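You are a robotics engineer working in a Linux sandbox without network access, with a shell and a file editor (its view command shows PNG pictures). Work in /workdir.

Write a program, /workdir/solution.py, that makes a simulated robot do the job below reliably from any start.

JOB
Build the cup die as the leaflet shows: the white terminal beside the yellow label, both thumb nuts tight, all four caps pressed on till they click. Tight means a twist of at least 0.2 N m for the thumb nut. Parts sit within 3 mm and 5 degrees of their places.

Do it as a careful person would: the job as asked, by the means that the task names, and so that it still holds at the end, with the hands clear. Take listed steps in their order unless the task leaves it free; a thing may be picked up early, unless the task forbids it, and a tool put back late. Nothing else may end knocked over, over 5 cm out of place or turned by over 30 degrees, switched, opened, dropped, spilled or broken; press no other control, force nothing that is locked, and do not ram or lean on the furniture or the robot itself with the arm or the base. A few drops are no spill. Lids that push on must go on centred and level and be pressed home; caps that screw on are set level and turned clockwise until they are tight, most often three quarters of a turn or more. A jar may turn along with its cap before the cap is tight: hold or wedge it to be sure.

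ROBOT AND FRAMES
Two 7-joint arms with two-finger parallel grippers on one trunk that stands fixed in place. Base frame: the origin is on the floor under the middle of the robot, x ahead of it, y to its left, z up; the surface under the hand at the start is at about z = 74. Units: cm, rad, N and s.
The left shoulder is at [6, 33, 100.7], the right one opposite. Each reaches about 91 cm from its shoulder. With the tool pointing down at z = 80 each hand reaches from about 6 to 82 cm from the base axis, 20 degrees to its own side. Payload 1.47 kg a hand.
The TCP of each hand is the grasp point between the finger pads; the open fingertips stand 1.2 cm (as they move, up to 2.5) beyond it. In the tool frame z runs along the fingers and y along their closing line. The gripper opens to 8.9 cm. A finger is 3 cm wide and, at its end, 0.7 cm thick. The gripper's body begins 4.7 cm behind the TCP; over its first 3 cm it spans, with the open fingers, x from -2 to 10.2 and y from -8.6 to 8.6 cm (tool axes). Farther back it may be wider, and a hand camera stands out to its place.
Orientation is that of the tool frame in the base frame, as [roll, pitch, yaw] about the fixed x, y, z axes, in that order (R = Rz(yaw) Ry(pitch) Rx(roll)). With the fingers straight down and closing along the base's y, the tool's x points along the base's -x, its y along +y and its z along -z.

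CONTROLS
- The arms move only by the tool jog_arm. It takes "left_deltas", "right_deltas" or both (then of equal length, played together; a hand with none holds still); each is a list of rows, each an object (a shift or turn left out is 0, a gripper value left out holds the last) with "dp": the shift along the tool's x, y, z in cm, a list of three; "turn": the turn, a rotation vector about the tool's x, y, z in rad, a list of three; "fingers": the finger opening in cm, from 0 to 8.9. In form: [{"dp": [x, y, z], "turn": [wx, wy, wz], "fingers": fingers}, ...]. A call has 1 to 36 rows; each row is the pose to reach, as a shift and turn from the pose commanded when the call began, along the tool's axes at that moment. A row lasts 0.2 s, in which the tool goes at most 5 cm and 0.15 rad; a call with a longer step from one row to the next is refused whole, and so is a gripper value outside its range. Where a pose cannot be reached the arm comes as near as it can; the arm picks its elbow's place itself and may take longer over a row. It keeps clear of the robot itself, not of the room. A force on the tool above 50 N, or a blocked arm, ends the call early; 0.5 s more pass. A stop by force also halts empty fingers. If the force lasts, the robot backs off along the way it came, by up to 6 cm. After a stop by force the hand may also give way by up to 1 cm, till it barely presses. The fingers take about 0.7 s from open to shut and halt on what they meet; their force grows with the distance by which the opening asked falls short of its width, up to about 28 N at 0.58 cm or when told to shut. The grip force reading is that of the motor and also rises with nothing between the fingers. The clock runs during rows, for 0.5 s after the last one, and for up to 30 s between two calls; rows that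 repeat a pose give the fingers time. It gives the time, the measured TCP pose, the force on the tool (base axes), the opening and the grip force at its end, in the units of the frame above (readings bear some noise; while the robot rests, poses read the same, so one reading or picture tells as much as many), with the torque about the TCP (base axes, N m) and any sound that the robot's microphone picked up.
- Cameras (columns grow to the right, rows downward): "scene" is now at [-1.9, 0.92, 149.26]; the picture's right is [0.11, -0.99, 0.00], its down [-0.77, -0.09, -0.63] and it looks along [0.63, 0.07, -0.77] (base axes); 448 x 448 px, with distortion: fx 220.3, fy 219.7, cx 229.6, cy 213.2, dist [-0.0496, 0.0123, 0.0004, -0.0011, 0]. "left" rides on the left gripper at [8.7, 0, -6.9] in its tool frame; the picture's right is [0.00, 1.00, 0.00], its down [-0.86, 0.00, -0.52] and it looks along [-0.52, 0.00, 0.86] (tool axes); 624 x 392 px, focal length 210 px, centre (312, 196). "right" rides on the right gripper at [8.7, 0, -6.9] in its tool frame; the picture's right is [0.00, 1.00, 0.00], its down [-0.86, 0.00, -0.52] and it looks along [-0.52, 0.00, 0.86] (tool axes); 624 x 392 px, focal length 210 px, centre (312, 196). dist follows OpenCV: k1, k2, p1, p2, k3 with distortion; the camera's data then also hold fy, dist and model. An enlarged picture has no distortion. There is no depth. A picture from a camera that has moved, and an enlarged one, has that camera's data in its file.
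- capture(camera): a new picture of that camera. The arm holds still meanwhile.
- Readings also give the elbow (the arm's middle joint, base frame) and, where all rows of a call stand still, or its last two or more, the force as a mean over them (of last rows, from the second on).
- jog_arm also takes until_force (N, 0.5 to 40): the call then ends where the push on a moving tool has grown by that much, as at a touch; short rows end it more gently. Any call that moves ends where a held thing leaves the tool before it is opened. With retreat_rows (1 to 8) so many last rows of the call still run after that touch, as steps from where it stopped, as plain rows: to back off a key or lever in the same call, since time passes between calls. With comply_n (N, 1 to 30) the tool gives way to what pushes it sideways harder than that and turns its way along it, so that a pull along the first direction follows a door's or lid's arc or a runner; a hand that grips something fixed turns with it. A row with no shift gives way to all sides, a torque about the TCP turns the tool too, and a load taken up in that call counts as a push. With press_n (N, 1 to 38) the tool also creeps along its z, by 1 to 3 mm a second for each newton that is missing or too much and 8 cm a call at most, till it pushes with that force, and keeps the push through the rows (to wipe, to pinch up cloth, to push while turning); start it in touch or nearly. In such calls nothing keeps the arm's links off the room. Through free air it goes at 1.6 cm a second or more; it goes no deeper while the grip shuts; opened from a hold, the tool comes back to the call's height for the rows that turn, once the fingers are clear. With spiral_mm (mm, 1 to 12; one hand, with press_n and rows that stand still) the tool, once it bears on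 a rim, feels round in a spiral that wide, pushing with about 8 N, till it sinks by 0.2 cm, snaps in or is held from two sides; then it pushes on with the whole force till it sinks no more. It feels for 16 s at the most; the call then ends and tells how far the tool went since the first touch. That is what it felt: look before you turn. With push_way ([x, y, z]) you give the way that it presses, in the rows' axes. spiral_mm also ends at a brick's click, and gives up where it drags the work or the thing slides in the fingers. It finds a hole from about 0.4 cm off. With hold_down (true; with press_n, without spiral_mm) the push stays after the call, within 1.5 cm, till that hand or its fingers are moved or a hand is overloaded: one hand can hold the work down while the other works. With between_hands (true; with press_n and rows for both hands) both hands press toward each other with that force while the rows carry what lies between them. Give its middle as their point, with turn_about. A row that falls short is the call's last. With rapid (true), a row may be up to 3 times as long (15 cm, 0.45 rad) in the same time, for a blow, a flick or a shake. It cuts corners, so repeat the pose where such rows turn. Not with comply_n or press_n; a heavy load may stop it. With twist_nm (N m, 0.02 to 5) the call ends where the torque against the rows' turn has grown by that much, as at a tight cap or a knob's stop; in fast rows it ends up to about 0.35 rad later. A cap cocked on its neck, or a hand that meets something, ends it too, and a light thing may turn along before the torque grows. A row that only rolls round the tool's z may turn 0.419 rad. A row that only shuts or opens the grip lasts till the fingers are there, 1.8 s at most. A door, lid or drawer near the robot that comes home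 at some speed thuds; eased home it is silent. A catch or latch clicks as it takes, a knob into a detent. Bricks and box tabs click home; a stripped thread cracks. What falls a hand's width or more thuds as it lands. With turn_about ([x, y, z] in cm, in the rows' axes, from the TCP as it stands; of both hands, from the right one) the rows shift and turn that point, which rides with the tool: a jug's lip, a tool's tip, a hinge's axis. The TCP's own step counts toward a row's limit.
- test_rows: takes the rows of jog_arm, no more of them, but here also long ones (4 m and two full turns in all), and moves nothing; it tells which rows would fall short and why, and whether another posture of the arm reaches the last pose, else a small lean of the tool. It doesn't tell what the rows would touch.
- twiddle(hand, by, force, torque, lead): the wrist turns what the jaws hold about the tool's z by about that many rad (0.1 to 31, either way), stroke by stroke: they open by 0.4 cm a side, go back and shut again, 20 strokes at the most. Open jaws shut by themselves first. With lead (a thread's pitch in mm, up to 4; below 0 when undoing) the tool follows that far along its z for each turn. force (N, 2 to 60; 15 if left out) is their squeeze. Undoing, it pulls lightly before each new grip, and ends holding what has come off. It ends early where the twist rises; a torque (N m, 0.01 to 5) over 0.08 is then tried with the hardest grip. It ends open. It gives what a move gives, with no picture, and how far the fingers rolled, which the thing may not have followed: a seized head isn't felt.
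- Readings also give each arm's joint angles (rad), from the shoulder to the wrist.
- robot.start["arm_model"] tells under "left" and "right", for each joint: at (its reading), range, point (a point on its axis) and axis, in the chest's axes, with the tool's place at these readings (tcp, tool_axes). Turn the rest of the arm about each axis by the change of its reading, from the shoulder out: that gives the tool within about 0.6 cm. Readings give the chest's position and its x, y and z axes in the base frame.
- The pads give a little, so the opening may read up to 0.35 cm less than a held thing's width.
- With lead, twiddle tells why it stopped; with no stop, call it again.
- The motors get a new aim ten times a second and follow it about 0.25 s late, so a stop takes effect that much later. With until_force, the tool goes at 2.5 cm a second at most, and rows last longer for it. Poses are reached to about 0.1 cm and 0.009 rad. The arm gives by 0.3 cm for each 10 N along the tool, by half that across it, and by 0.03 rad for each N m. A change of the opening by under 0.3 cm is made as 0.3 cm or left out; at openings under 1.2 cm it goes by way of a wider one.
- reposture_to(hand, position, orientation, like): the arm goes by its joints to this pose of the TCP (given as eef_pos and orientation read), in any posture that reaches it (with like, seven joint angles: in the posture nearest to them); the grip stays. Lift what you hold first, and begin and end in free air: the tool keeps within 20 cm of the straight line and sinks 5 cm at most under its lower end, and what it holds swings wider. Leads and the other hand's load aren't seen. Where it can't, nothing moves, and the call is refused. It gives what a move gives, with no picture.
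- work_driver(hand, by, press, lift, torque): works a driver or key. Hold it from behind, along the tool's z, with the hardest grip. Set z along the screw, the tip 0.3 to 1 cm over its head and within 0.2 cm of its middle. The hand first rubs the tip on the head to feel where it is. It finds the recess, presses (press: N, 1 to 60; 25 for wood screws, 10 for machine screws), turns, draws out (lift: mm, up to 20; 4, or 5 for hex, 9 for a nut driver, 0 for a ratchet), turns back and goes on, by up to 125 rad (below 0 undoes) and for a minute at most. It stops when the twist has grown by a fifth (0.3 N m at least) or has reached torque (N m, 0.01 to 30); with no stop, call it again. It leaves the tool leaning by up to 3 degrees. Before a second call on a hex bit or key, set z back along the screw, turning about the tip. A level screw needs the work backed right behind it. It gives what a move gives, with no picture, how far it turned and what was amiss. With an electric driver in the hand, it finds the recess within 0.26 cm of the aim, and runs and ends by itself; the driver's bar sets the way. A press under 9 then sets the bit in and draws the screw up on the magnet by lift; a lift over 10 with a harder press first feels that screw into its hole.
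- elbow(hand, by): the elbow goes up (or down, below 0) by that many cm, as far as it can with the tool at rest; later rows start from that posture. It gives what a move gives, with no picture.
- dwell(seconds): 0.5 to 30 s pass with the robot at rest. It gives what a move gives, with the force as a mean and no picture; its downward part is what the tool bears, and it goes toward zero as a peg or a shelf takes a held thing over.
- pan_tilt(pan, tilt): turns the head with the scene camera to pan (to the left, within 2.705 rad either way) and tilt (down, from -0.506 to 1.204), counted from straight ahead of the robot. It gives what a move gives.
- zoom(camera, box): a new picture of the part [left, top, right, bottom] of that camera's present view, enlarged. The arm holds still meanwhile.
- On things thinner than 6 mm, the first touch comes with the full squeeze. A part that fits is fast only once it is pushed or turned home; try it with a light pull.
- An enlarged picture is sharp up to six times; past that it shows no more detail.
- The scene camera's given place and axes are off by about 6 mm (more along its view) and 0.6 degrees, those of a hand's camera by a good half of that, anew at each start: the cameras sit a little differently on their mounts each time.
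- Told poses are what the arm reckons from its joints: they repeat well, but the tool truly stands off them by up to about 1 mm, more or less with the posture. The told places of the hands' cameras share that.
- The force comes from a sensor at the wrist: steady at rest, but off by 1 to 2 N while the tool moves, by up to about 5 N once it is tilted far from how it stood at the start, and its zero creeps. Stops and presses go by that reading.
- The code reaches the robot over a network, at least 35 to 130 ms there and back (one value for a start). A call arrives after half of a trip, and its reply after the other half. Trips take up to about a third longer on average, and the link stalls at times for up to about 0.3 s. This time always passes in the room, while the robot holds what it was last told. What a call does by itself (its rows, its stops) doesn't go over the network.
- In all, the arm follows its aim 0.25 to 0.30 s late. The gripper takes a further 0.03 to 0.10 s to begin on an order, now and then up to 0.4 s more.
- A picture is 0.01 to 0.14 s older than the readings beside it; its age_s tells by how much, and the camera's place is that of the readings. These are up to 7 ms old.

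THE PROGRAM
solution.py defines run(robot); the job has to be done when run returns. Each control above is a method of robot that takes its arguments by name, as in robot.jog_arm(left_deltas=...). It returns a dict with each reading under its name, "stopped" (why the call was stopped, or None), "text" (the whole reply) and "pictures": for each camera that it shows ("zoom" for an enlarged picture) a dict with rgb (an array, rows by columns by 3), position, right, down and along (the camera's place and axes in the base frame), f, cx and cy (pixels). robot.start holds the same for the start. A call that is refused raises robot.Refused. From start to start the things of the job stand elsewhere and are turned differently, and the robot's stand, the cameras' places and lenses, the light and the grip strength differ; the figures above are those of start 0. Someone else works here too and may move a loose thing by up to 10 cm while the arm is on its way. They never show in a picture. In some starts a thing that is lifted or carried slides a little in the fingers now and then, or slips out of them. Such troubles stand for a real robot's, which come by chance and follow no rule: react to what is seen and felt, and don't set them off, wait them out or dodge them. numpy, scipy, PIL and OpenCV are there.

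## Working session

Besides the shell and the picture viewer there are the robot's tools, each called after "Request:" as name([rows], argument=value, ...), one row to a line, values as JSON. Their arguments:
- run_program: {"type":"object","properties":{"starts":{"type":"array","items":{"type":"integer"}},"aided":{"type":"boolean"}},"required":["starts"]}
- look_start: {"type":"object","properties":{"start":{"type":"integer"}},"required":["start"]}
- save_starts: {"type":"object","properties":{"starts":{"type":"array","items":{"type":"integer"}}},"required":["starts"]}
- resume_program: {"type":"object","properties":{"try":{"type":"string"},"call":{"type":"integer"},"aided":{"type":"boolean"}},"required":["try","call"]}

Start 0 reads:
time: 0.0
left_eef_pos: [35.91, 15.62, 108.52]
left_orientation: [3.14, 0.0, -3.14]
left_force: [0.0, 0.0, 0.0]
left_moment: [0.0, 0.0, 0.0]
left_gripper_width: 8.9
left_finger_force: 0.0
left_joint angles: [1.075, -0.497, -0.412, 2.126, -0.194, 1.48, -2.414]
left_elbow: [3.21, 42.61, 128.69]
right_eef_pos: [40.09, -23.07, 106.92]
right_orientation: [3.142, 0.0, 3.142]
right_force: [0.0, 0.0, 0.0]
right_moment: [0.0, 0.0, 0.0]
right_gripper_width: 8.9
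right_finger_force: 0.2
right_joint angles: [1.337, -0.653, -0.759, 2.133, -0.431, 1.52, -2.428]
right_elbow: [6.08, -48.21, 126.29]
chest position: [0.01, -0.01, 100.69]
chest axes: [[1.0, 0.0004, 0.0], [-0.0004, 1.0, 0.0], [0.0, 0.0, 1.0]]
head pan, tilt: [0.11, 0.883]
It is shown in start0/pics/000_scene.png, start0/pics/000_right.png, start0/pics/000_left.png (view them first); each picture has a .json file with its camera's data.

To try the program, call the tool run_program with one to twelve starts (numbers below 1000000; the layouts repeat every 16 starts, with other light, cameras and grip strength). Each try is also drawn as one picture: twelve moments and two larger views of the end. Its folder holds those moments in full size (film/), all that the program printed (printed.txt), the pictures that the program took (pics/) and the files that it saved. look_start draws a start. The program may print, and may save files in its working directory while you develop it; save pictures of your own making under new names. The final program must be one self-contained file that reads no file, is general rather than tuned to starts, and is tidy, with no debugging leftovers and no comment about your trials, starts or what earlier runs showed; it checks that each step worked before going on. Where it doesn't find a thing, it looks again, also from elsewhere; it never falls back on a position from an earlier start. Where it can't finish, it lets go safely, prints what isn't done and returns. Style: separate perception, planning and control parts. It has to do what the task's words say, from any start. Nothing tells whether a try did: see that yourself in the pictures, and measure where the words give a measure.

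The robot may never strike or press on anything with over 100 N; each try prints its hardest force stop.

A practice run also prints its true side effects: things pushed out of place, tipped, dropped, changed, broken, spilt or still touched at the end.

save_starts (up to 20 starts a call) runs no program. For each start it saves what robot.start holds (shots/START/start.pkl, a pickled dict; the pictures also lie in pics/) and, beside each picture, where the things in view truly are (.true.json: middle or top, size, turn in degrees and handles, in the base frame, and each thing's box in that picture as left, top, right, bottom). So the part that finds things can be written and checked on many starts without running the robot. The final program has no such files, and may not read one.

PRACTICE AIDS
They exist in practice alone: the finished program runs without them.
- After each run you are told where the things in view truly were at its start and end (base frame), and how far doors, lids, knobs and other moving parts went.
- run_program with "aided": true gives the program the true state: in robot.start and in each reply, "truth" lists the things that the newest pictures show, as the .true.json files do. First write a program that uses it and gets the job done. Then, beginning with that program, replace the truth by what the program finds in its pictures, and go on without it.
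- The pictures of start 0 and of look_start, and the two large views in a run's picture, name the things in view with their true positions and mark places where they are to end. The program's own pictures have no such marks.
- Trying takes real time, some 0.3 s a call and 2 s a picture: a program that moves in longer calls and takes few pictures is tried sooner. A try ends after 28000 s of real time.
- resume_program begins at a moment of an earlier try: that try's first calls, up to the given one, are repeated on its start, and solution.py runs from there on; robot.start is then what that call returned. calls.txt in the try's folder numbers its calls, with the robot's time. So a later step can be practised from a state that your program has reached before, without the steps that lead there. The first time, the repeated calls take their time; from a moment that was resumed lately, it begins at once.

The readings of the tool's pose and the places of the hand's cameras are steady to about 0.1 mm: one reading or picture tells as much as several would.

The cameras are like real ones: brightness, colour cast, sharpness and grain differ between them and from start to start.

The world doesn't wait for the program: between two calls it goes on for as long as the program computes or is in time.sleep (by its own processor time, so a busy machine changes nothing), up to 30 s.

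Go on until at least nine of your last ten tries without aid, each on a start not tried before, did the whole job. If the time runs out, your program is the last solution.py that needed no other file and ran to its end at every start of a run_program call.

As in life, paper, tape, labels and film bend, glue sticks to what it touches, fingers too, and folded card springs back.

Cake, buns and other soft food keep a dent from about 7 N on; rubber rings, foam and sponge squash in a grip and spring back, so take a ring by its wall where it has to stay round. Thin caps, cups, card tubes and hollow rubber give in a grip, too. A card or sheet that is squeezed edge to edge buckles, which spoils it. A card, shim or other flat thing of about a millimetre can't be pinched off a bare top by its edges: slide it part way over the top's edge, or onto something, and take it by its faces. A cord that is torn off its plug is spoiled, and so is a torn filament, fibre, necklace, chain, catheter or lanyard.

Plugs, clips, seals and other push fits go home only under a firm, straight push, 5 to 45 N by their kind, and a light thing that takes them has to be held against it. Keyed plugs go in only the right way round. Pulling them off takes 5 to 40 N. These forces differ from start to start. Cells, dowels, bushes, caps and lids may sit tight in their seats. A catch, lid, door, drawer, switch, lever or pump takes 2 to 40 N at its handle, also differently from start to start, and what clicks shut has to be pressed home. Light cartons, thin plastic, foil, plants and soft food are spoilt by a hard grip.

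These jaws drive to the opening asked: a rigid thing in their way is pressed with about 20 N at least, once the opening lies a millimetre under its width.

```bash
cd /workdir; ls -laR . | head -50; for f in start0/pics/*.json; do echo $f; cat $f; echo; done; nproc; free -g; python3 -c "import sys,numpy,scipy,cv2,PIL; print(sys.version, numpy.__version__, scipy.__version__, cv2.__version__, PIL.__version__)"
```

```text
.:
total 16
drwxr-xr-x  4 agent agent 4096 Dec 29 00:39 .
drwxr-xr-x 22 root  root  4096 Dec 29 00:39 ..
drwxr-xr-x  2 agent agent 4096 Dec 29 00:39 pics
drwxr-xr-x  3 agent agent 4096 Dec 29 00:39 start0

./pics:
total 8
drwxr-xr-x 2 agent agent 4096 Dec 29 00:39 .
drwxr-xr-x 4 agent agent 4096 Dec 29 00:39 ..

./start0:
total 12
drwxr-xr-x 3 agent agent 4096 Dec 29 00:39 .
drwxr-xr-x 4 agent agent 4096 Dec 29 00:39 ..
drwxr-xr-x 2 agent agent 4096 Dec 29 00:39 pics

./start0/pics:
total 992
drwxr-xr-x 2 agent agent   4096 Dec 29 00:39 .
drwxr-xr-x 3 agent agent   4096 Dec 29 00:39 ..
-rw-r--r-- 1 agent agent    190 Jan  1  1970 000_left.json
-rw-r--r-- 1 agent agent 367086 Jan  1  1970 000_left.png
-rw-r--r-- 1 agent agent    195 Jan  1  1970 000_right.json
-rw-r--r-- 1 agent agent 324322 Jan  1  1970 000_right.png
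-rw-r--r-- 1 agent agent    269 Jan  1  1970 000_scene.json
-rw-r--r-- 1 agent agent 298690 Jan  1  1970 000_scene.png
start0/pics/000_left.json
{"position": [27.3, 15.63, 115.52], "right": [-0.0027, 1.0, 0.0012], "down": [0.856, 0.0016, 0.5171], "along": [0.5171, 0.0024, -0.856], "f": 210.0, "cx": 312.0, "cy": 196.0, "age_s": 0.051}
start0/pics/000_right.json
{"position": [31.48, -23.11, 113.84], "right": [-0.0006, 1.0, -0.0002], "down": [0.8564, 0.0007, 0.5163], "along": [0.5163, 0.0001, -0.8564], "f": 210.0, "cx": 312.0, "cy": 196.0, "age_s": 0.039}
start0/pics/000_scene.json
{"position": [-1.9, 0.92, 149.26], "right": [0.11, -0.9939, 0.0], "down": [-0.768, -0.085, -0.6348], "along": [0.6309, 0.0698, -0.7727], "f": 220.3, "cx": 229.6, "cy": 213.2, "fy": 219.7, "dist": [-0.0496, 0.0123, 0.0004, -0.0011, 0], "model": "radial", "age_s": 0.043}
2
               total        used        free      shared  buff/cache   available
Mem:               3           0           3           0           0           3
Swap:              0           0           0
3.13.15 (main, Aug  5 2026, 12:25:43) [GCC 15.3.0] 2.3.5 1.16.1 4.12.0 12.3.0
```

View /workdir/start0/pics/000_scene.png

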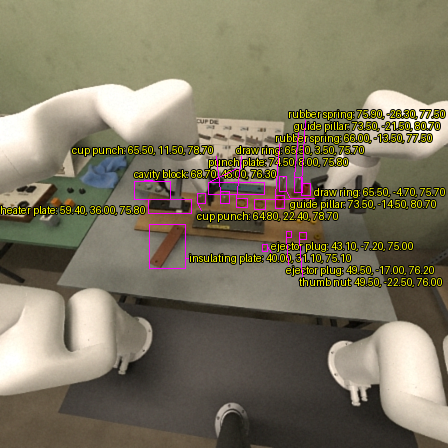

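View /workdir/start0/pics/000_right.png

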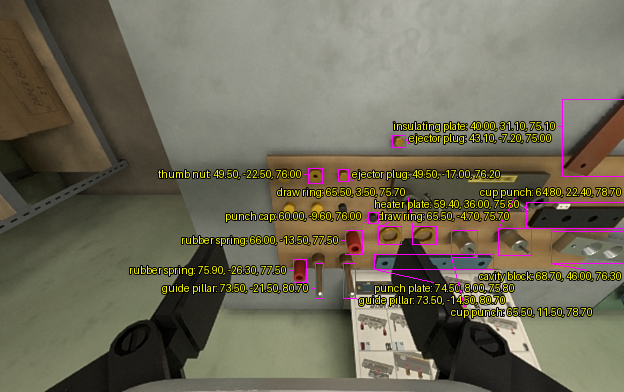

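View /workdir/start0/pics/000_left.png

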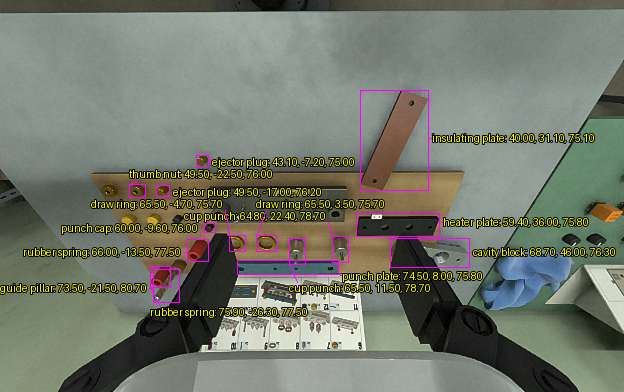

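Request:
save_starts(starts=[0,1,2,3,4,5,6,7,8,9,10,11,12,13,14,15])

```text
shots/0: start.pkl, pics/000_scene.true.json, pics/000_right.true.json, pics/000_left.true.json
shots/1: start.pkl, pics/000_scene.true.json, pics/000_right.true.json, pics/000_left.true.json
shots/2: start.pkl, pics/000_scene.true.json, pics/000_right.true.json, pics/000_left.true.json
shots/3: start.pkl, pics/000_scene.true.json, pics/000_right.true.json, pics/000_left.true.json
shots/4: start.pkl, pics/000_scene.true.json, pics/000_right.true.json, pics/000_left.true.json
shots/5: start.pkl, pics/000_scene.true.json, pics/000_right.true.json, pics/000_left.true.json
shots/6: start.pkl, pics/000_scene.true.json, pics/000_right.true.json, pics/000_left.true.json
shots/7: start.pkl, pics/000_scene.true.json, pics/000_right.true.json, pics/000_left.true.json
shots/8: start.pkl, pics/000_scene.true.json, pics/000_right.true.json, pics/000_left.true.json
shots/9: start.pkl, pics/000_scene.true.json, pics/000_right.true.json, pics/000_left.true.json
shots/10: start.pkl, pics/000_scene.true.json, pics/000_right.true.json, pics/000_left.true.json
shots/11: start.pkl, pics/000_scene.true.json, pics/000_right.true.json, pics/000_left.true.json
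shots/12: start.pkl, pics/000_scene.true.json, pics/000_right.true.json, pics/000_left.true.json
shots/13: start.pkl, pics/000_scene.true.json, pics/000_right.true.json, pics/000_left.true.json
shots/14: start.pkl, pics/000_scene.true.json, pics/000_right.true.json, pics/000_left.true.json
shots/15: start.pkl, pics/000_scene.true.json, pics/000_right.true.json, pics/000_left.true.json
```

Request:
look_start(start=1)

```text
time: 0.0
left_eef_pos: [37.39, 11.56, 107.92]
left_orientation: [-3.142, 0.0, -3.141]
left_force: [0.0, 0.0, 0.0]
left_moment: [0.0, 0.0, 0.0]
left_gripper_width: 8.89
left_finger_force: 0.0
left_joint angles: [1.059, -0.361, -0.375, 2.053, -0.131, 1.429, -2.417]
left_elbow: [4.81, 38.99, 129.79]
right_eef_pos: [41.23, -33.92, 102.93]
right_orientation: [3.142, 0.0, -3.141]
right_force: [0.0, 0.0, 0.0]
right_moment: [0.0, 0.0, 0.0]
right_gripper_width: 8.89
right_finger_force: 0.1
right_joint angles: [-1.056, -0.67, 0.784, 2.251, 0.461, 1.417, 2.674]
right_elbow: [1.71, -17.9, 125.99]
chest position: [-0.01, 0.01, 100.7]
chest axes: [[1.0, 0.0004, 0.0], [-0.0004, 1.0, 0.0], [0.0, 0.0, 1.0]]
head pan, tilt: [0.023, 0.866]
pictures: runs/002_start1/pics/000_scene.png, runs/002_start1/pics/000_right.png, runs/002_start1/pics/000_left.png
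```

```bash
cd /workdir; ls shots/0 shots/0/pics; cat shots/0/pics/000_scene.true.json; echo; python3 -c "
import pickle
s=pickle.load(open('shots/0/start.pkl','rb'))
for k,v in s.items():
    if k=='pictures':
        for c,p in v.items(): print(c,{a:(b.shape if a=='rgb' else b) for a,b in p.items()})
    else: print(k,repr(v))
"
```

```text
shots/0:
pics
start.pkl

shots/0/pics:
000_left.json
000_left.png
000_left.true.json
000_right.json
000_right.png
000_right.true.json
000_scene.json
000_scene.png
000_scene.true.json
{"time_s": 0.0, "things": [{"name": "insulating plate", "centre": [40.0, 31.1, 75.1], "size": [18.8, 5.2, 0.8], "yaw": -17.0, "tilt": 4, "foot_top_z": [74.0, 76.3], "box": [149, 224, 185, 268]}, {"name": "heater plate", "centre": [59.4, 36.0, 75.8], "size": [18.8, 6.4, 1.2], "yaw": -90.0, "tilt": 0, "foot_top_z": [75.2, 76.4], "box": [148, 199, 191, 213]}, {"name": "cavity block", "centre": [68.7, 46.0, 76.3], "size": [18.8, 5.2, 2.2], "yaw": 79.0, "tilt": 0, "foot_top_z": [75.2, 77.4], "box": [134, 181, 170, 199]}, {"name": "punch plate", "centre": [74.5, 8.0, 75.8], "size": [29.0, 4.2, 1.2], "yaw": -90.0, "tilt": 0, "foot_top_z": [75.2, 76.4], "box": [208, 182, 264, 194]}, {"name": "ejector plug", "centre": [43.1, -7.2, 75.0], "size": [1.8, 1.8, 2.0], "yaw": 165.0, "tilt": 0, "foot_top_z": [74.0, 76.0], "box": [262, 244, 267, 251]}, {"name": "cup punch", "centre": [64.8, 22.4, 78.7], "size": [4.0, 4.0, 7.1], "yaw": 134.0, "tilt": 0, "foot_top_z": [75.2, 82.3], "box": [197, 193, 205, 203]}, {"name": "draw ring", "centre": [65.5, 3.5, 75.7], "size": [5.0, 5.0, 1.0], "yaw": -90.0, "tilt": 0, "foot_top_z": [75.2, 76.2], "box": [236, 198, 247, 207]}, {"name": "guide pillar", "centre": [73.5, -14.5, 80.7], "size": [1.6, 1.6, 11.0], "yaw": -90.0, "tilt": 0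, "foot_top_z": [75.2, 86.2], "box": [279, 176, 286, 191]}, {"name": "rubber spring", "centre": [66.0, -13.5, 77.5], "size": [3.2, 3.2, 4.6], "yaw": -90.0, "tilt": 0, "foot_top_z": [75.2, 79.8], "box": [275, 195, 284, 208]}, {"name": "ejector plug", "centre": [49.5, -17.0, 76.2], "size": [1.8, 1.8, 2.0], "yaw": -90.0, "tilt": 0, "foot_top_z": [75.2, 77.2], "box": [286, 231, 291, 237]}, {"name": "cup punch", "centre": [65.5, 11.5, 78.7], "size": [4.0, 4.0, 7.1], "yaw": -90.0, "tilt": 0, "foot_top_z": [75.2, 82.3], "box": [220, 191, 229, 203]}, {"name": "draw ring", "centre": [65.5, -4.7, 75.7], "size": [5.0, 5.0, 1.0], "yaw": -90.0, "tilt": 0, "foot_top_z": [75.2, 76.2], "box": [254, 199, 265, 209]}, {"name": "guide pillar", "centre": [73.5, -21.5, 80.7], "size": [1.6, 1.6, 11.0], "yaw": -90.0, "tilt": 0, "foot_top_z": [75.2, 86.2], "box": [294, 177, 302, 192]}, {"name": "rubber spring", "centre": [75.9, -26.3, 77.5], "size": [3.2, 3.2, 4.6], "yaw": -176.0, "tilt": 0, "foot_top_z": [75.2, 79.8], "box": [301, 183, 310, 195]}, {"name": "thumb nut", "centre": [49.5, -22.5, 76.0], "size": [2.7, 2.7, 1.6], "yaw": 90.0, "tilt": 0, "foot_top_z": [75.2, 76.8], "box": [299, 232, 306, 239]}, {"name": "punch cap", "centre": [60.0, -9.6, 76.0], "size": [1.8, 1.8, 1.7], "yaw": 60.0, "tilt": 0, "foot_top_z": [75.2, 76.9]}]}
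stopped None
text 'time: 0.0\nleft_eef_pos: [35.91, 15.62, 108.52]\nleft_orientation: [3.14, 0.0, -3.14]\nleft_force: [0.0, 0.0, 0.0]\nleft_moment: [0.0, 0.0, 0.0]\nleft_gripper_width: 8.9\nleft_finger_force: 0.0\nleft_joint angles: [1.075, -0.497, -0.412, 2.126, -0.194, 1.48, -2.414]\nleft_elbow: [3.21, 42.61, 128.69]\nright_eef_pos: [40.09, -23.07, 106.92]\nright_orientation: [3.142, 0.0, 3.142]\nright_force: [0.0, 0.0, 0.0]\nright_moment: [0.0, 0.0, 0.0]\nright_gripper_width: 8.9\nright_finger_force: 0.2\nright_joint angles: [1.337, -0.653, -0.759, 2.133, -0.431, 1.52, -2.428]\nright_elbow: [6.08, -48.21, 126.29]\nchest position: [0.01, -0.01, 100.69]\nchest axes: [[1.0, 0.0004, 0.0], [-0.0004, 1.0, 0.0], [0.0, 0.0, 1.0]]\nhead pan, tilt: [0.11, 0.883]'
time 0.0
left_eef_pos [35.91, 15.62, 108.52]
left_orientation [3.14, 0.0, -3.14]
left_force [0.0, 0.0, 0.0]
left_moment [0.0, 0.0, 0.0]
left_gripper_width 8.9
left_finger_force 0.0
left_joint angles [1.075, -0.497, -0.412, 2.126, -0.194, 1.48, -2.414]
left_elbow [3.21, 42.61, 128.69]
right_eef_pos [40.09, -23.07, 106.92]
right_orientation [3.142, 0.0, 3.142]
right_force [0.0, 0.0, 0.0]
right_moment [0.0, 0.0, 0.0]
right_gripper_width 8.9
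right_finger_force 0.2
right_joint angles [1.337, -0.653, -0.759, 2.133, -0.431, 1.52, -2.428]
right_elbow [6.08, -48.21, 126.29]
chest position [0.01, -0.01, 100.69]
chest axes [[1.0, 0.0004, 0.0], [-0.0004, 1.0, 0.0], [0.0, 0.0, 1.0]]
head pan, tilt [0.11, 0.883]
scene {'position': array([ -1.9 ,   0.92, 149.26]), 'right': array([ 0.11  , -0.9939,  0.    ]), 'down': array([-0.768 , -0.085 , -0.6348]), 'along': array([ 0.6309,  0.0698, -0.7727]), 'f': 220.3, 'cx': 229.6, 'cy': 213.2, 'fy': 219.7, 'dist': array([-0.0496,  0.0123,  0.0004, -0.0011,  0.    ]), 'model': 'radial', 'age_s': 0.043, 'rgb': (448, 448, 3)}
right {'position': array([ 31.48, -23.11, 113.84]), 'right': array([-6.e-04,  1.e+00, -2.e-04]), 'down': array([8.564e-01, 7.000e-04, 5.163e-01]), 'along': array([ 5.163e-01,  1.000e-04, -8.564e-01]), 'f': 210.0, 'cx': 312.0, 'cy': 196.0, 'age_s': 0.039, 'rgb': (392, 624, 3)}
left {'position': array([ 27.3 ,  15.63, 115.52]), 'right': array([-0.0027,  1.    ,  0.0012]), 'down': array([0.856 , 0.0016, 0.5171]), 'along': array([ 0.5171,  0.0024, -0.856 ]), 'f': 210.0, 'cx': 312.0, 'cy': 196.0, 'age_s': 0.051, 'rgb': (392, 624, 3)}
arm_model {'left': {'at': [1.07442, -0.49794, -0.41225, 2.12581, -0.19426, 1.48039, -2.41449], 'range': [[-3.05433, 3.05433], [-2.02458, 2.05949], [-3.05433, 3.05433], [-0.05236, 3.15905], [-3.05433, 3.05433], [-1.65806, 3.10669], [-3.05433, 3.05433]], 'point': [[6.0, 33.0, 0.0], [6.0, 33.0, 0.0], [-0.67, 45.31, 25.74], [3.2, 42.59, 28.04], [30.22, 20.62, 32.5], [30.22, 20.62, 32.5], [35.91, 15.59, 22.79]], 'axis': [[0.0, 0.0, -1.0], [0.8793, 0.4762, 0.0], [0.2275, -0.42, -0.8785], [0.638, 0.7459, -0.1914], [-0.7451, 0.6607, 0.091], [0.6635, 0.7482, 0.0009], [-0.0001, -0.0011, 1.0]], 'slides': [False, False, False, False, False, False,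 False], 'tcp': [35.91, 15.6, 7.81], 'tool_axes': [[-1.0, -0.0016, -0.0001], [-0.0016, 1.0, 0.0011], [0.0001, 0.0011, -1.0]]}, 'right': {'at': [1.33605, -0.65206, -0.75974, 2.13209, -0.43179, 1.52088, -2.42828], 'range': [[-3.05433, 3.05433], [-2.02458, 2.05949], [-3.05433, 3.05433], [-0.05236, 3.15905], [-3.05433, 3.05433], [-1.65806, 3.10669], [-3.05433, 3.05433]], 'point': [[6.0, -33.0, 0.0], [6.0, -33.0, 0.0], [1.87, -50.29, 23.29], [6.09, -48.19, 25.6], [34.35, -28.04, 30.9], [34.35, -28.04, 30.9], [40.1, -23.08, 21.19]], 'axis': [[0.0, 0.0, 1.0], [-0.9726, 0.2325, 0.0], [-0.1411, -0.5902, 0.7948], [-0.5779, 0.7009, 0.4179], [0.7556, 0.6531, -0.0505], [-0.6539, 0.7566, 0.0], [-0.0004, -0.0003, -1.0]], 'slides': [False, False, False, False, False, False, False], 'tcp': [40.09, -23.08, 6.21], 'tool_axes': [[-1.0, 0.0006, 0.0004], [0.0006, 1.0, -0.0003], [-0.0004, -0.0003, -1.0]]}}
```

View /workdir/runs/002_start1/pics/000_left.png

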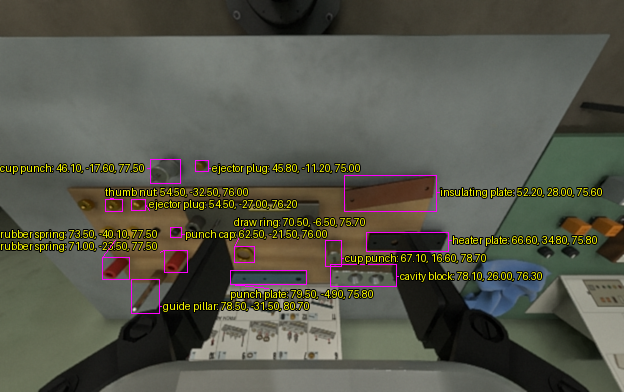

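View /workdir/shots/0/pics/000_scene.png

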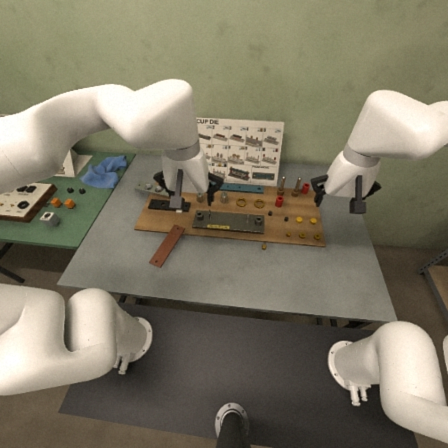

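```bash
cd /workdir; cat > solution.py <<'EOF'
import numpy as np, json
def run(robot):
    print(json.dumps(robot.start.get("truth")))
    rows=[{"dp":[0,4.0*(i+1),0]} for i in range(8)]
    rr=[{"dp":[0,-2.0*(i+1),0]} for i in range(8)]
    r=robot.jog_arm(left_deltas=rows,right_deltas=rr)
    print(r["text"]); print(r.keys(), r["pictures"].keys())
    r=robot.capture(camera="scene"); print(json.dumps(r.get("truth")))
    for box in ([170,110,290,200],[180,115,240,160],[230,115,290,160],[180,145,240,190],[230,145,290,190],[180,190,270,245],[255,165,335,255],[125,170,215,270]):
        r=robot.zoom(camera="scene",box=box)
        print(r["text"], {k:(v.shape if k=='rgb' else v) for k,v in r["pictures"]["zoom"].items()})
EOF
```

```text
(no output)
```

Request:
run_program(starts=[0], aided=true)

```text
start 0: the program ran to its end; ended at 4 s after 10 calls; force stops 0; side effects: none; picture: runs/003_start0/film.png
truly, at the start (base frame, cm): insulating plate middle [40.0, 31.1, 75.1], turned -17.0 degrees; heater plate middle [59.4, 36.0, 75.8], turned -90.0 degrees; cavity block middle [68.7, 46.0, 76.3], turned 79.0 degrees; punch plate middle [74.5, 8.0, 75.8], turned -90.0 degrees; ejector plug middle [43.1, -7.2, 75.0], turned 165.0 degrees; cup punch middle [64.8, 22.4, 78.7], turned 134.0 degrees; draw ring middle [65.5, 3.5, 75.7], turned -90.0 degrees; guide pillar middle [73.5, -14.5, 80.7], turned -90.0 degrees; rubber spring middle [66.0, -13.5, 77.5], turned -90.0 degrees; ejector plug middle [49.5, -17.0, 76.2], turned -90.0 degrees; cup punch middle [65.5, 11.5, 78.7], turned -90.0 degrees; draw ring middle [65.5, -4.7, 75.7], turned -90.0 degrees; guide pillar middle [73.5, -21.5, 80.7], turned -90.0 degrees; rubber spring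 middle [75.9, -26.3, 77.5], turned -176.0 degrees; thumb nut middle [49.5, -22.5, 76.0], turned 90.0 degrees; punch cap middle [60.0, -9.6, 76.0], turned 60.0 degrees
truly, at the end (base frame, cm): insulating plate middle [40.0, 31.1, 75.1], turned -17.0 degrees; heater plate middle [59.4, 36.0, 75.8], turned -90.0 degrees; cavity block middle [68.7, 46.0, 76.3], turned 79.0 degrees; punch plate middle [74.5, 8.0, 75.8], turned -90.0 degrees; ejector plug middle [43.1, -7.2, 75.0], turned 165.0 degrees; cup punch middle [64.8, 22.4, 78.7], turned 134.0 degrees; draw ring middle [65.5, 3.5, 75.7], turned -90.0 degrees; guide pillar middle [73.5, -14.5, 80.7], turned -90.0 degrees; rubber spring middle [66.0, -13.5, 77.5], turned -90.0 degrees; ejector plug middle [49.5, -17.0, 76.2], turned -90.0 degrees; cup punch middle [65.5, 11.5, 78.7], turned -90.0 degrees; draw ring middle [65.5, -4.7, 75.7], turned -90.0 degrees; guide pillar middle [73.5, -21.5, 80.7], turned -90.0 degrees; rubber spring middle [75.9, -26.3, 77.5], turned -176.0 degrees; thumb nut middle [49.5, -22.5, 76.0], turned 90.0 degrees; punch cap middle [60.0, -9.6, 76.0], turned 60.0 degrees
], "size": [1.8, 1.8, 1.7], "yaw": 60.0, "tilt": 0, "foot_top_z": [75.2, 76.9]}]
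3.68 times; it has an f, cx and cy of its own {'position': array([ -1.9 ,   0.92, 149.26]), 'right': array([ 0.1096, -0.994 ,  0.    ]), 'down': array([-0.768 , -0.0847, -0.6348]), 'along': array([ 0.631 ,  0.0696, -0.7727]), 'f': 810.5, 'cx': 221.9, 'cy': 441.5, 'age_s': 0.049, 'rgb': (448, 448, 3)}
7.38 times; it has an f, cx and cy of its own {'position': array([ -1.9 ,   0.92, 149.26]), 'right': array([ 0.1096, -0.994 ,  0.    ]), 'down': array([-0.768 , -0.0847, -0.6348]), 'along': array([ 0.631 ,  0.0696, -0.7727]), 'f': 1625.8, 'cx': 370.1, 'cy': 789.3, 'age_s': 0.046, 'rgb': (448, 448, 3)}
7.36 times; it has an f, cx and cy of its own {'position': array([ -1.9 ,   0.92, 149.26]), 'right': array([ 0.1096, -0.994 ,  0.    ]), 'down': array([-0.768 , -0.0847, -0.6348]), 'along': array([ 0.631 ,  0.0696, -0.7727]), 'f': 1621.0, 'cx': -3.4, 'cy': 788.4, 'age_s': 0.033, 'rgb': (448, 448, 3)}
7.42 times; it has an f, cx and cy of its own {'position': array([ -1.9 ,   0.92, 149.26]), 'right': array([ 0.1096, -0.994 ,  0.    ]), 'down': array([-0.768 , -0.0847, -0.6348]), 'along': array([ 0.631 ,  0.0696, -0.7727]), 'f': 1635.4, 'cx': 370.2, 'cy': 565.7, 'age_s': 0.03, 'rgb': (448, 448, 3)}
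7.40 times; it has an f, cx and cy of its own {'position': array([ -1.9 ,   0.92, 149.26]), 'right': array([ 0.1096, -0.994 ,  0.    ]), 'down': array([-0.768 , -0.0847, -0.6348]), 'along': array([ 0.631 ,  0.0696, -0.7727]), 'f': 1630.6, 'cx': -3.4, 'cy': 565.3, 'age_s': 0.027, 'rgb': (448, 448, 3)}
4.97 times; it has an f, cx and cy of its own {'position': array([ -1.9 ,   0.92, 149.26]), 'right': array([ 0.1096, -0.994 ,  0.    ]), 'down': array([-0.768 , -0.0847, -0.6348]), 'along': array([ 0.631 ,  0.0696, -0.7727]), 'f': 1094.1, 'cx': 246.8, 'cy': 202.4, 'age_s': 0.043, 'rgb': (448, 448, 3)}
4.89 times; it has an f, cx and cy of its own {'position': array([ -1.9 ,   0.92, 149.26]), 'right': array([ 0.1096, -0.994 ,  0.    ]), 'down': array([-0.768 , -0.0847, -0.6348]), 'along': array([ 0.631 ,  0.0696, -0.7727]), 'f': 1078.0, 'cx': -100.1, 'cy': 240.1, 'age_s': 0.03, 'rgb': (448, 448, 3)}
4.41 times; it has an f, cx and cy of its own {'position': array([ -1.9 ,   0.92, 149.26]), 'right': array([ 0.1096, -0.994 ,  0.    ]), 'down': array([-0.768 , -0.0847, -0.6348]), 'along': array([ 0.631 ,  0.0696, -0.7727]), 'f': 972.6, 'cx': 489.7, 'cy': 193.3, 'age_s': 0.037, 'rgb': (448, 448, 3)}
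```

```bash
cd /workdir; ls -R runs/003_start0; cat runs/003_start0/calls.txt; head -c 7000 runs/003_start0/printed.txt | tail -c 4500
```

```text
runs/003_start0:
calls.txt
film
film.png
pics
printed.txt
solution.py

runs/003_start0/film:
00_0s.png
01_0s.png
02_0s.png
03_3s.png
04_3s.png
05_3s.png
06_3s.png
07_3s.png
08_3s.png
09_4s.png
10_4s.png
11_4s.png

runs/003_start0/pics:
000_left.json
000_left.png
000_right.json
000_right.png
000_scene.json
000_scene.png
002_scene.json
002_scene.png
003_zoom.json
003_zoom.png
004_zoom.json
004_zoom.png
005_zoom.json
005_zoom.png
006_zoom.json
006_zoom.png
007_zoom.json
007_zoom.png
008_zoom.json
008_zoom.png
009_zoom.json
009_zoom.png
010_zoom.json
010_zoom.png
1 3.0 s jog_arm
2 3.1 s capture
3 3.3 s zoom
4 3.4 s zoom
5 3.5 s zoom
6 3.6 s zoom
7 3.8 s zoom
8 3.9 s zoom
9 4.0 s zoom
10 4.2 s zoom
0.0, 3.142]
right_force: [0.0, 0.2, 0.3]
right_moment: [-0.03, 0.01, 0.0]
right_gripper_width: 8.9
right_finger_force: 0.1
right_joint angles: [1.145, -0.878, -0.845, 2.129, -0.616, 1.665, -2.686]
right_elbow: [1.21, -53.1, 122.1]
left joints allow a turn about the tool's z of: [0.873, -6.283]
right joints allow a turn about the tool's z of: [6.283, -1.047]
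chest position: [0.01, -0.01, 100.69]
chest axes: [[1.0, 0.0, 0.0], [0.0, 1.0, 0.0], [0.0, 0.0, 1.0]]
head pan, tilt: [0.11, 0.883]
dict_keys(['stopped', 'text', 'time', 'left_eef_pos', 'left_orientation', 'left_force', 'left_moment', 'left_gripper_width', 'left_finger_force', 'left_joint angles', 'left_elbow', 'right_eef_pos', 'right_orientation', 'right_force', 'right_moment', 'right_gripper_width', 'right_finger_force', 'right_joint angles', 'right_elbow', "left joints allow a turn about the tool's z of", "right joints allow a turn about the tool's z of", 'chest position', 'chest axes', 'head pan, tilt', 'truth', 'pictures']) dict_keys([])
[{"name": "insulating plate", "centre": [40.0, 31.1, 75.1], "size": [18.8, 5.2, 0.8], "yaw": -17.0, "tilt": 4, "foot_top_z": [74.0, 76.3]}, {"name": "heater plate", "centre": [59.4, 36.0, 75.8], "size": [18.8, 6.4, 1.2], "yaw": -90.0, "tilt": 0, "foot_top_z": [75.2, 76.4]}, {"name": "cavity block", "centre": [68.7, 46.0, 76.3], "size": [18.8, 5.2, 2.2], "yaw": 79.0, "tilt": 0, "foot_top_z": [75.2, 77.4]}, {"name": "punch plate", "centre": [74.5, 8.0, 75.8], "size": [29.0, 4.2, 1.2], "yaw": -90.0, "tilt": 0, "foot_top_z": [75.2, 76.4]}, {"name": "ejector plug", "centre": [43.1, -7.2, 75.0], "size": [1.8, 1.8, 2.0], "yaw": 165.0, "tilt": 0, "foot_top_z": [74.0, 76.0]}, {"name": "cup punch", "centre": [64.8, 22.4, 78.7], "size": [4.0, 4.0, 7.1], "yaw": 134.0, "tilt": 0, "foot_top_z": [75.2, 82.3]}, {"name": "draw ring", "centre": [65.5, 3.5, 75.7], "size": [5.0, 5.0, 1.0], "yaw": -90.0, "tilt": 0, "foot_top_z": [75.2, 76.2]}, {"name": "guide pillar", "centre": [73.5, -14.5, 80.7], "size": [1.6, 1.6, 11.0], "yaw": -90.0, "tilt": 0, "foot_top_z": [75.2, 86.2]}, {"name": "rubber spring", "centre": [66.0, -13.5, 77.5], "size": [3.2, 3.2, 4.6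], "yaw": -90.0, "tilt": 0, "foot_top_z": [75.2, 79.8]}, {"name": "ejector plug", "centre": [49.5, -17.0, 76.2], "size": [1.8, 1.8, 2.0], "yaw": -90.0, "tilt": 0, "foot_top_z": [75.2, 77.2]}, {"name": "cup punch", "centre": [65.5, 11.5, 78.7], "size": [4.0, 4.0, 7.1], "yaw": -90.0, "tilt": 0, "foot_top_z": [75.2, 82.3]}, {"name": "draw ring", "centre": [65.5, -4.7, 75.7], "size": [5.0, 5.0, 1.0], "yaw": -90.0, "tilt": 0, "foot_top_z": [75.2, 76.2]}, {"name": "guide pillar", "centre": [73.5, -21.5, 80.7], "size": [1.6, 1.6, 11.0], "yaw": -90.0, "tilt": 0, "foot_top_z": [75.2, 86.2]}, {"name": "rubber spring", "centre": [75.9, -26.3, 77.5], "size": [3.2, 3.2, 4.6], "yaw": -176.0, "tilt": 0, "foot_top_z": [75.2, 79.8]}, {"name": "thumb nut", "centre": [49.5, -22.5, 76.0], "size": [2.7, 2.7, 1.6], "yaw": 90.0, "tilt": 0, "foot_top_z": [75.2, 76.8]}, {"name": "punch cap", "centre": [60.0, -9.6, 76.0], "size": [1.8, 1.8, 1.7], "yaw": 60.0, "tilt": 0, "foot_top_z": [75.2, 76.9]}]
3.68 times; it has an f, cx and cy of its own {'position': array([ -1.9 ,   0.92, 149.26]), 'right': array([ 0.1096, -0.994 ,  0.    ]), 'down': array([-0.768 , -0.0847, -0.6348]), 'along': array([ 0.631 ,  0.0696, -0.7727]), 'f': 810.5, 'cx': 221.9, 'cy': 441.5, 'age_s': 0.049, 'rgb': (448, 448, 3)}
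7.38 times; it has an f, cx and cy of its own {'position': array([ -1.9 ,   0.92, 149.26]), 'right': array([ 0.1096, -0.994 ,  0.    ]), 'down': array([-0.768 , -0.0847, -0.6348]), 'along': array([ 0.631 ,  0.0696, -0.7727]), 'f': 1625.8, 'cx': 370.1, 'cy': 789.3, 'age_s': 0.046, 'rgb': (448, 448, 3)}
7.36 times; it has an f, cx and cy of its own {'position': array([ -1.9 ,   0.92, 149.26]), 'right': array([ 0.1096, -0.994 ,  0.    ]), 'down': array([-0.768 , -0.0847, -0.6348]), 'along': array([ 0.631 ,  0.0696, -0.7727]), 'f': 1621.0, 'cx': -3.4, 'cy': 788.4, 'age_s': 0.033, 'rgb': (448, 448, 3)}
7.42 times; it has an f, cx and cy of its own {'position': array([ -1.9 ,   0.92, 149.26]), 'right': array([ 0.1096, -0.994 ,  0.    ]), 'down': array([-0.768 , -0.0847, -0.6348]), 'along': array([ 0.631 ,  0.0696, -0.7727]), 'f': 1635.4, 'cx': 370.2, 'cy': 565.7, 'age_s': 0.03, 'rgb': (448, 448, 3)}
7.40 times; it has an f, cx and cy of its own {'position': array([ -1.9 ,   0.92, 149.26]), 'right': array([ 0.1096, -0.994 ,  0.    ]), 'do
```

View /workdir/runs/003_start0/film.png

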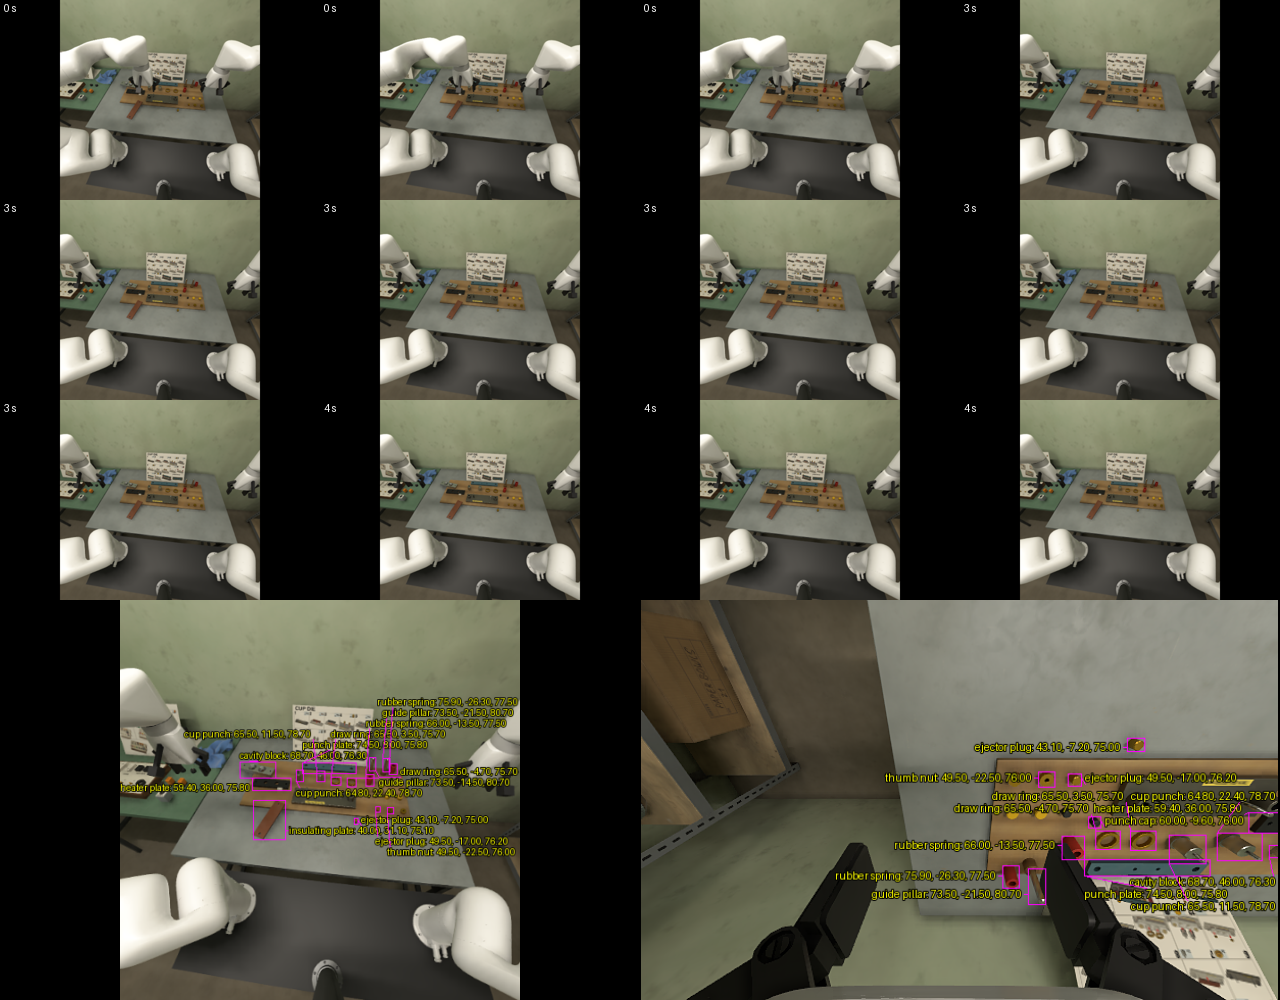

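```bash
cd /workdir; mkdir -p v; cat > mont.py <<'EOF'
import sys, cv2, numpy as np
def mont(files,out,cols=2,scale=1.0):
    ims=[cv2.imread(f) if isinstance(f,str) else f for f in files]
    ims=[cv2.resize(i,None,fx=scale,fy=scale,interpolation=cv2.INTER_CUBIC if scale>1 else cv2.INTER_AREA) for i in ims]
    h=max(i.shape[0] for i in ims); w=max(i.shape[1] for i in ims)
    rows=(len(ims)+cols-1)//cols
    M=np.zeros((rows*h,cols*w,3),np.uint8)
    for k,i in enumerate(ims):
        M[k//cols*h:k//cols*h+i.shape[0],k%cols*w:k%cols*w+i.shape[1]]=i
    cv2.imwrite(out,M)
if __name__=="__main__":
    mont(sys.argv[4:],sys.argv[1],int(sys.argv[2]),float(sys.argv[3]))
EOF
P=runs/003_start0/pics; python3 mont.py v/a.png 2 1.6 $P/004_zoom.png $P/005_zoom.png $P/006_zoom.png $P/007_zoom.png;  python3 mont.py v/b.png 2 1.5 $P/003_zoom.png $P/008_zoom.png $P/009_zoom.png $P/010_zoom.png
```

```text
(no output)
```

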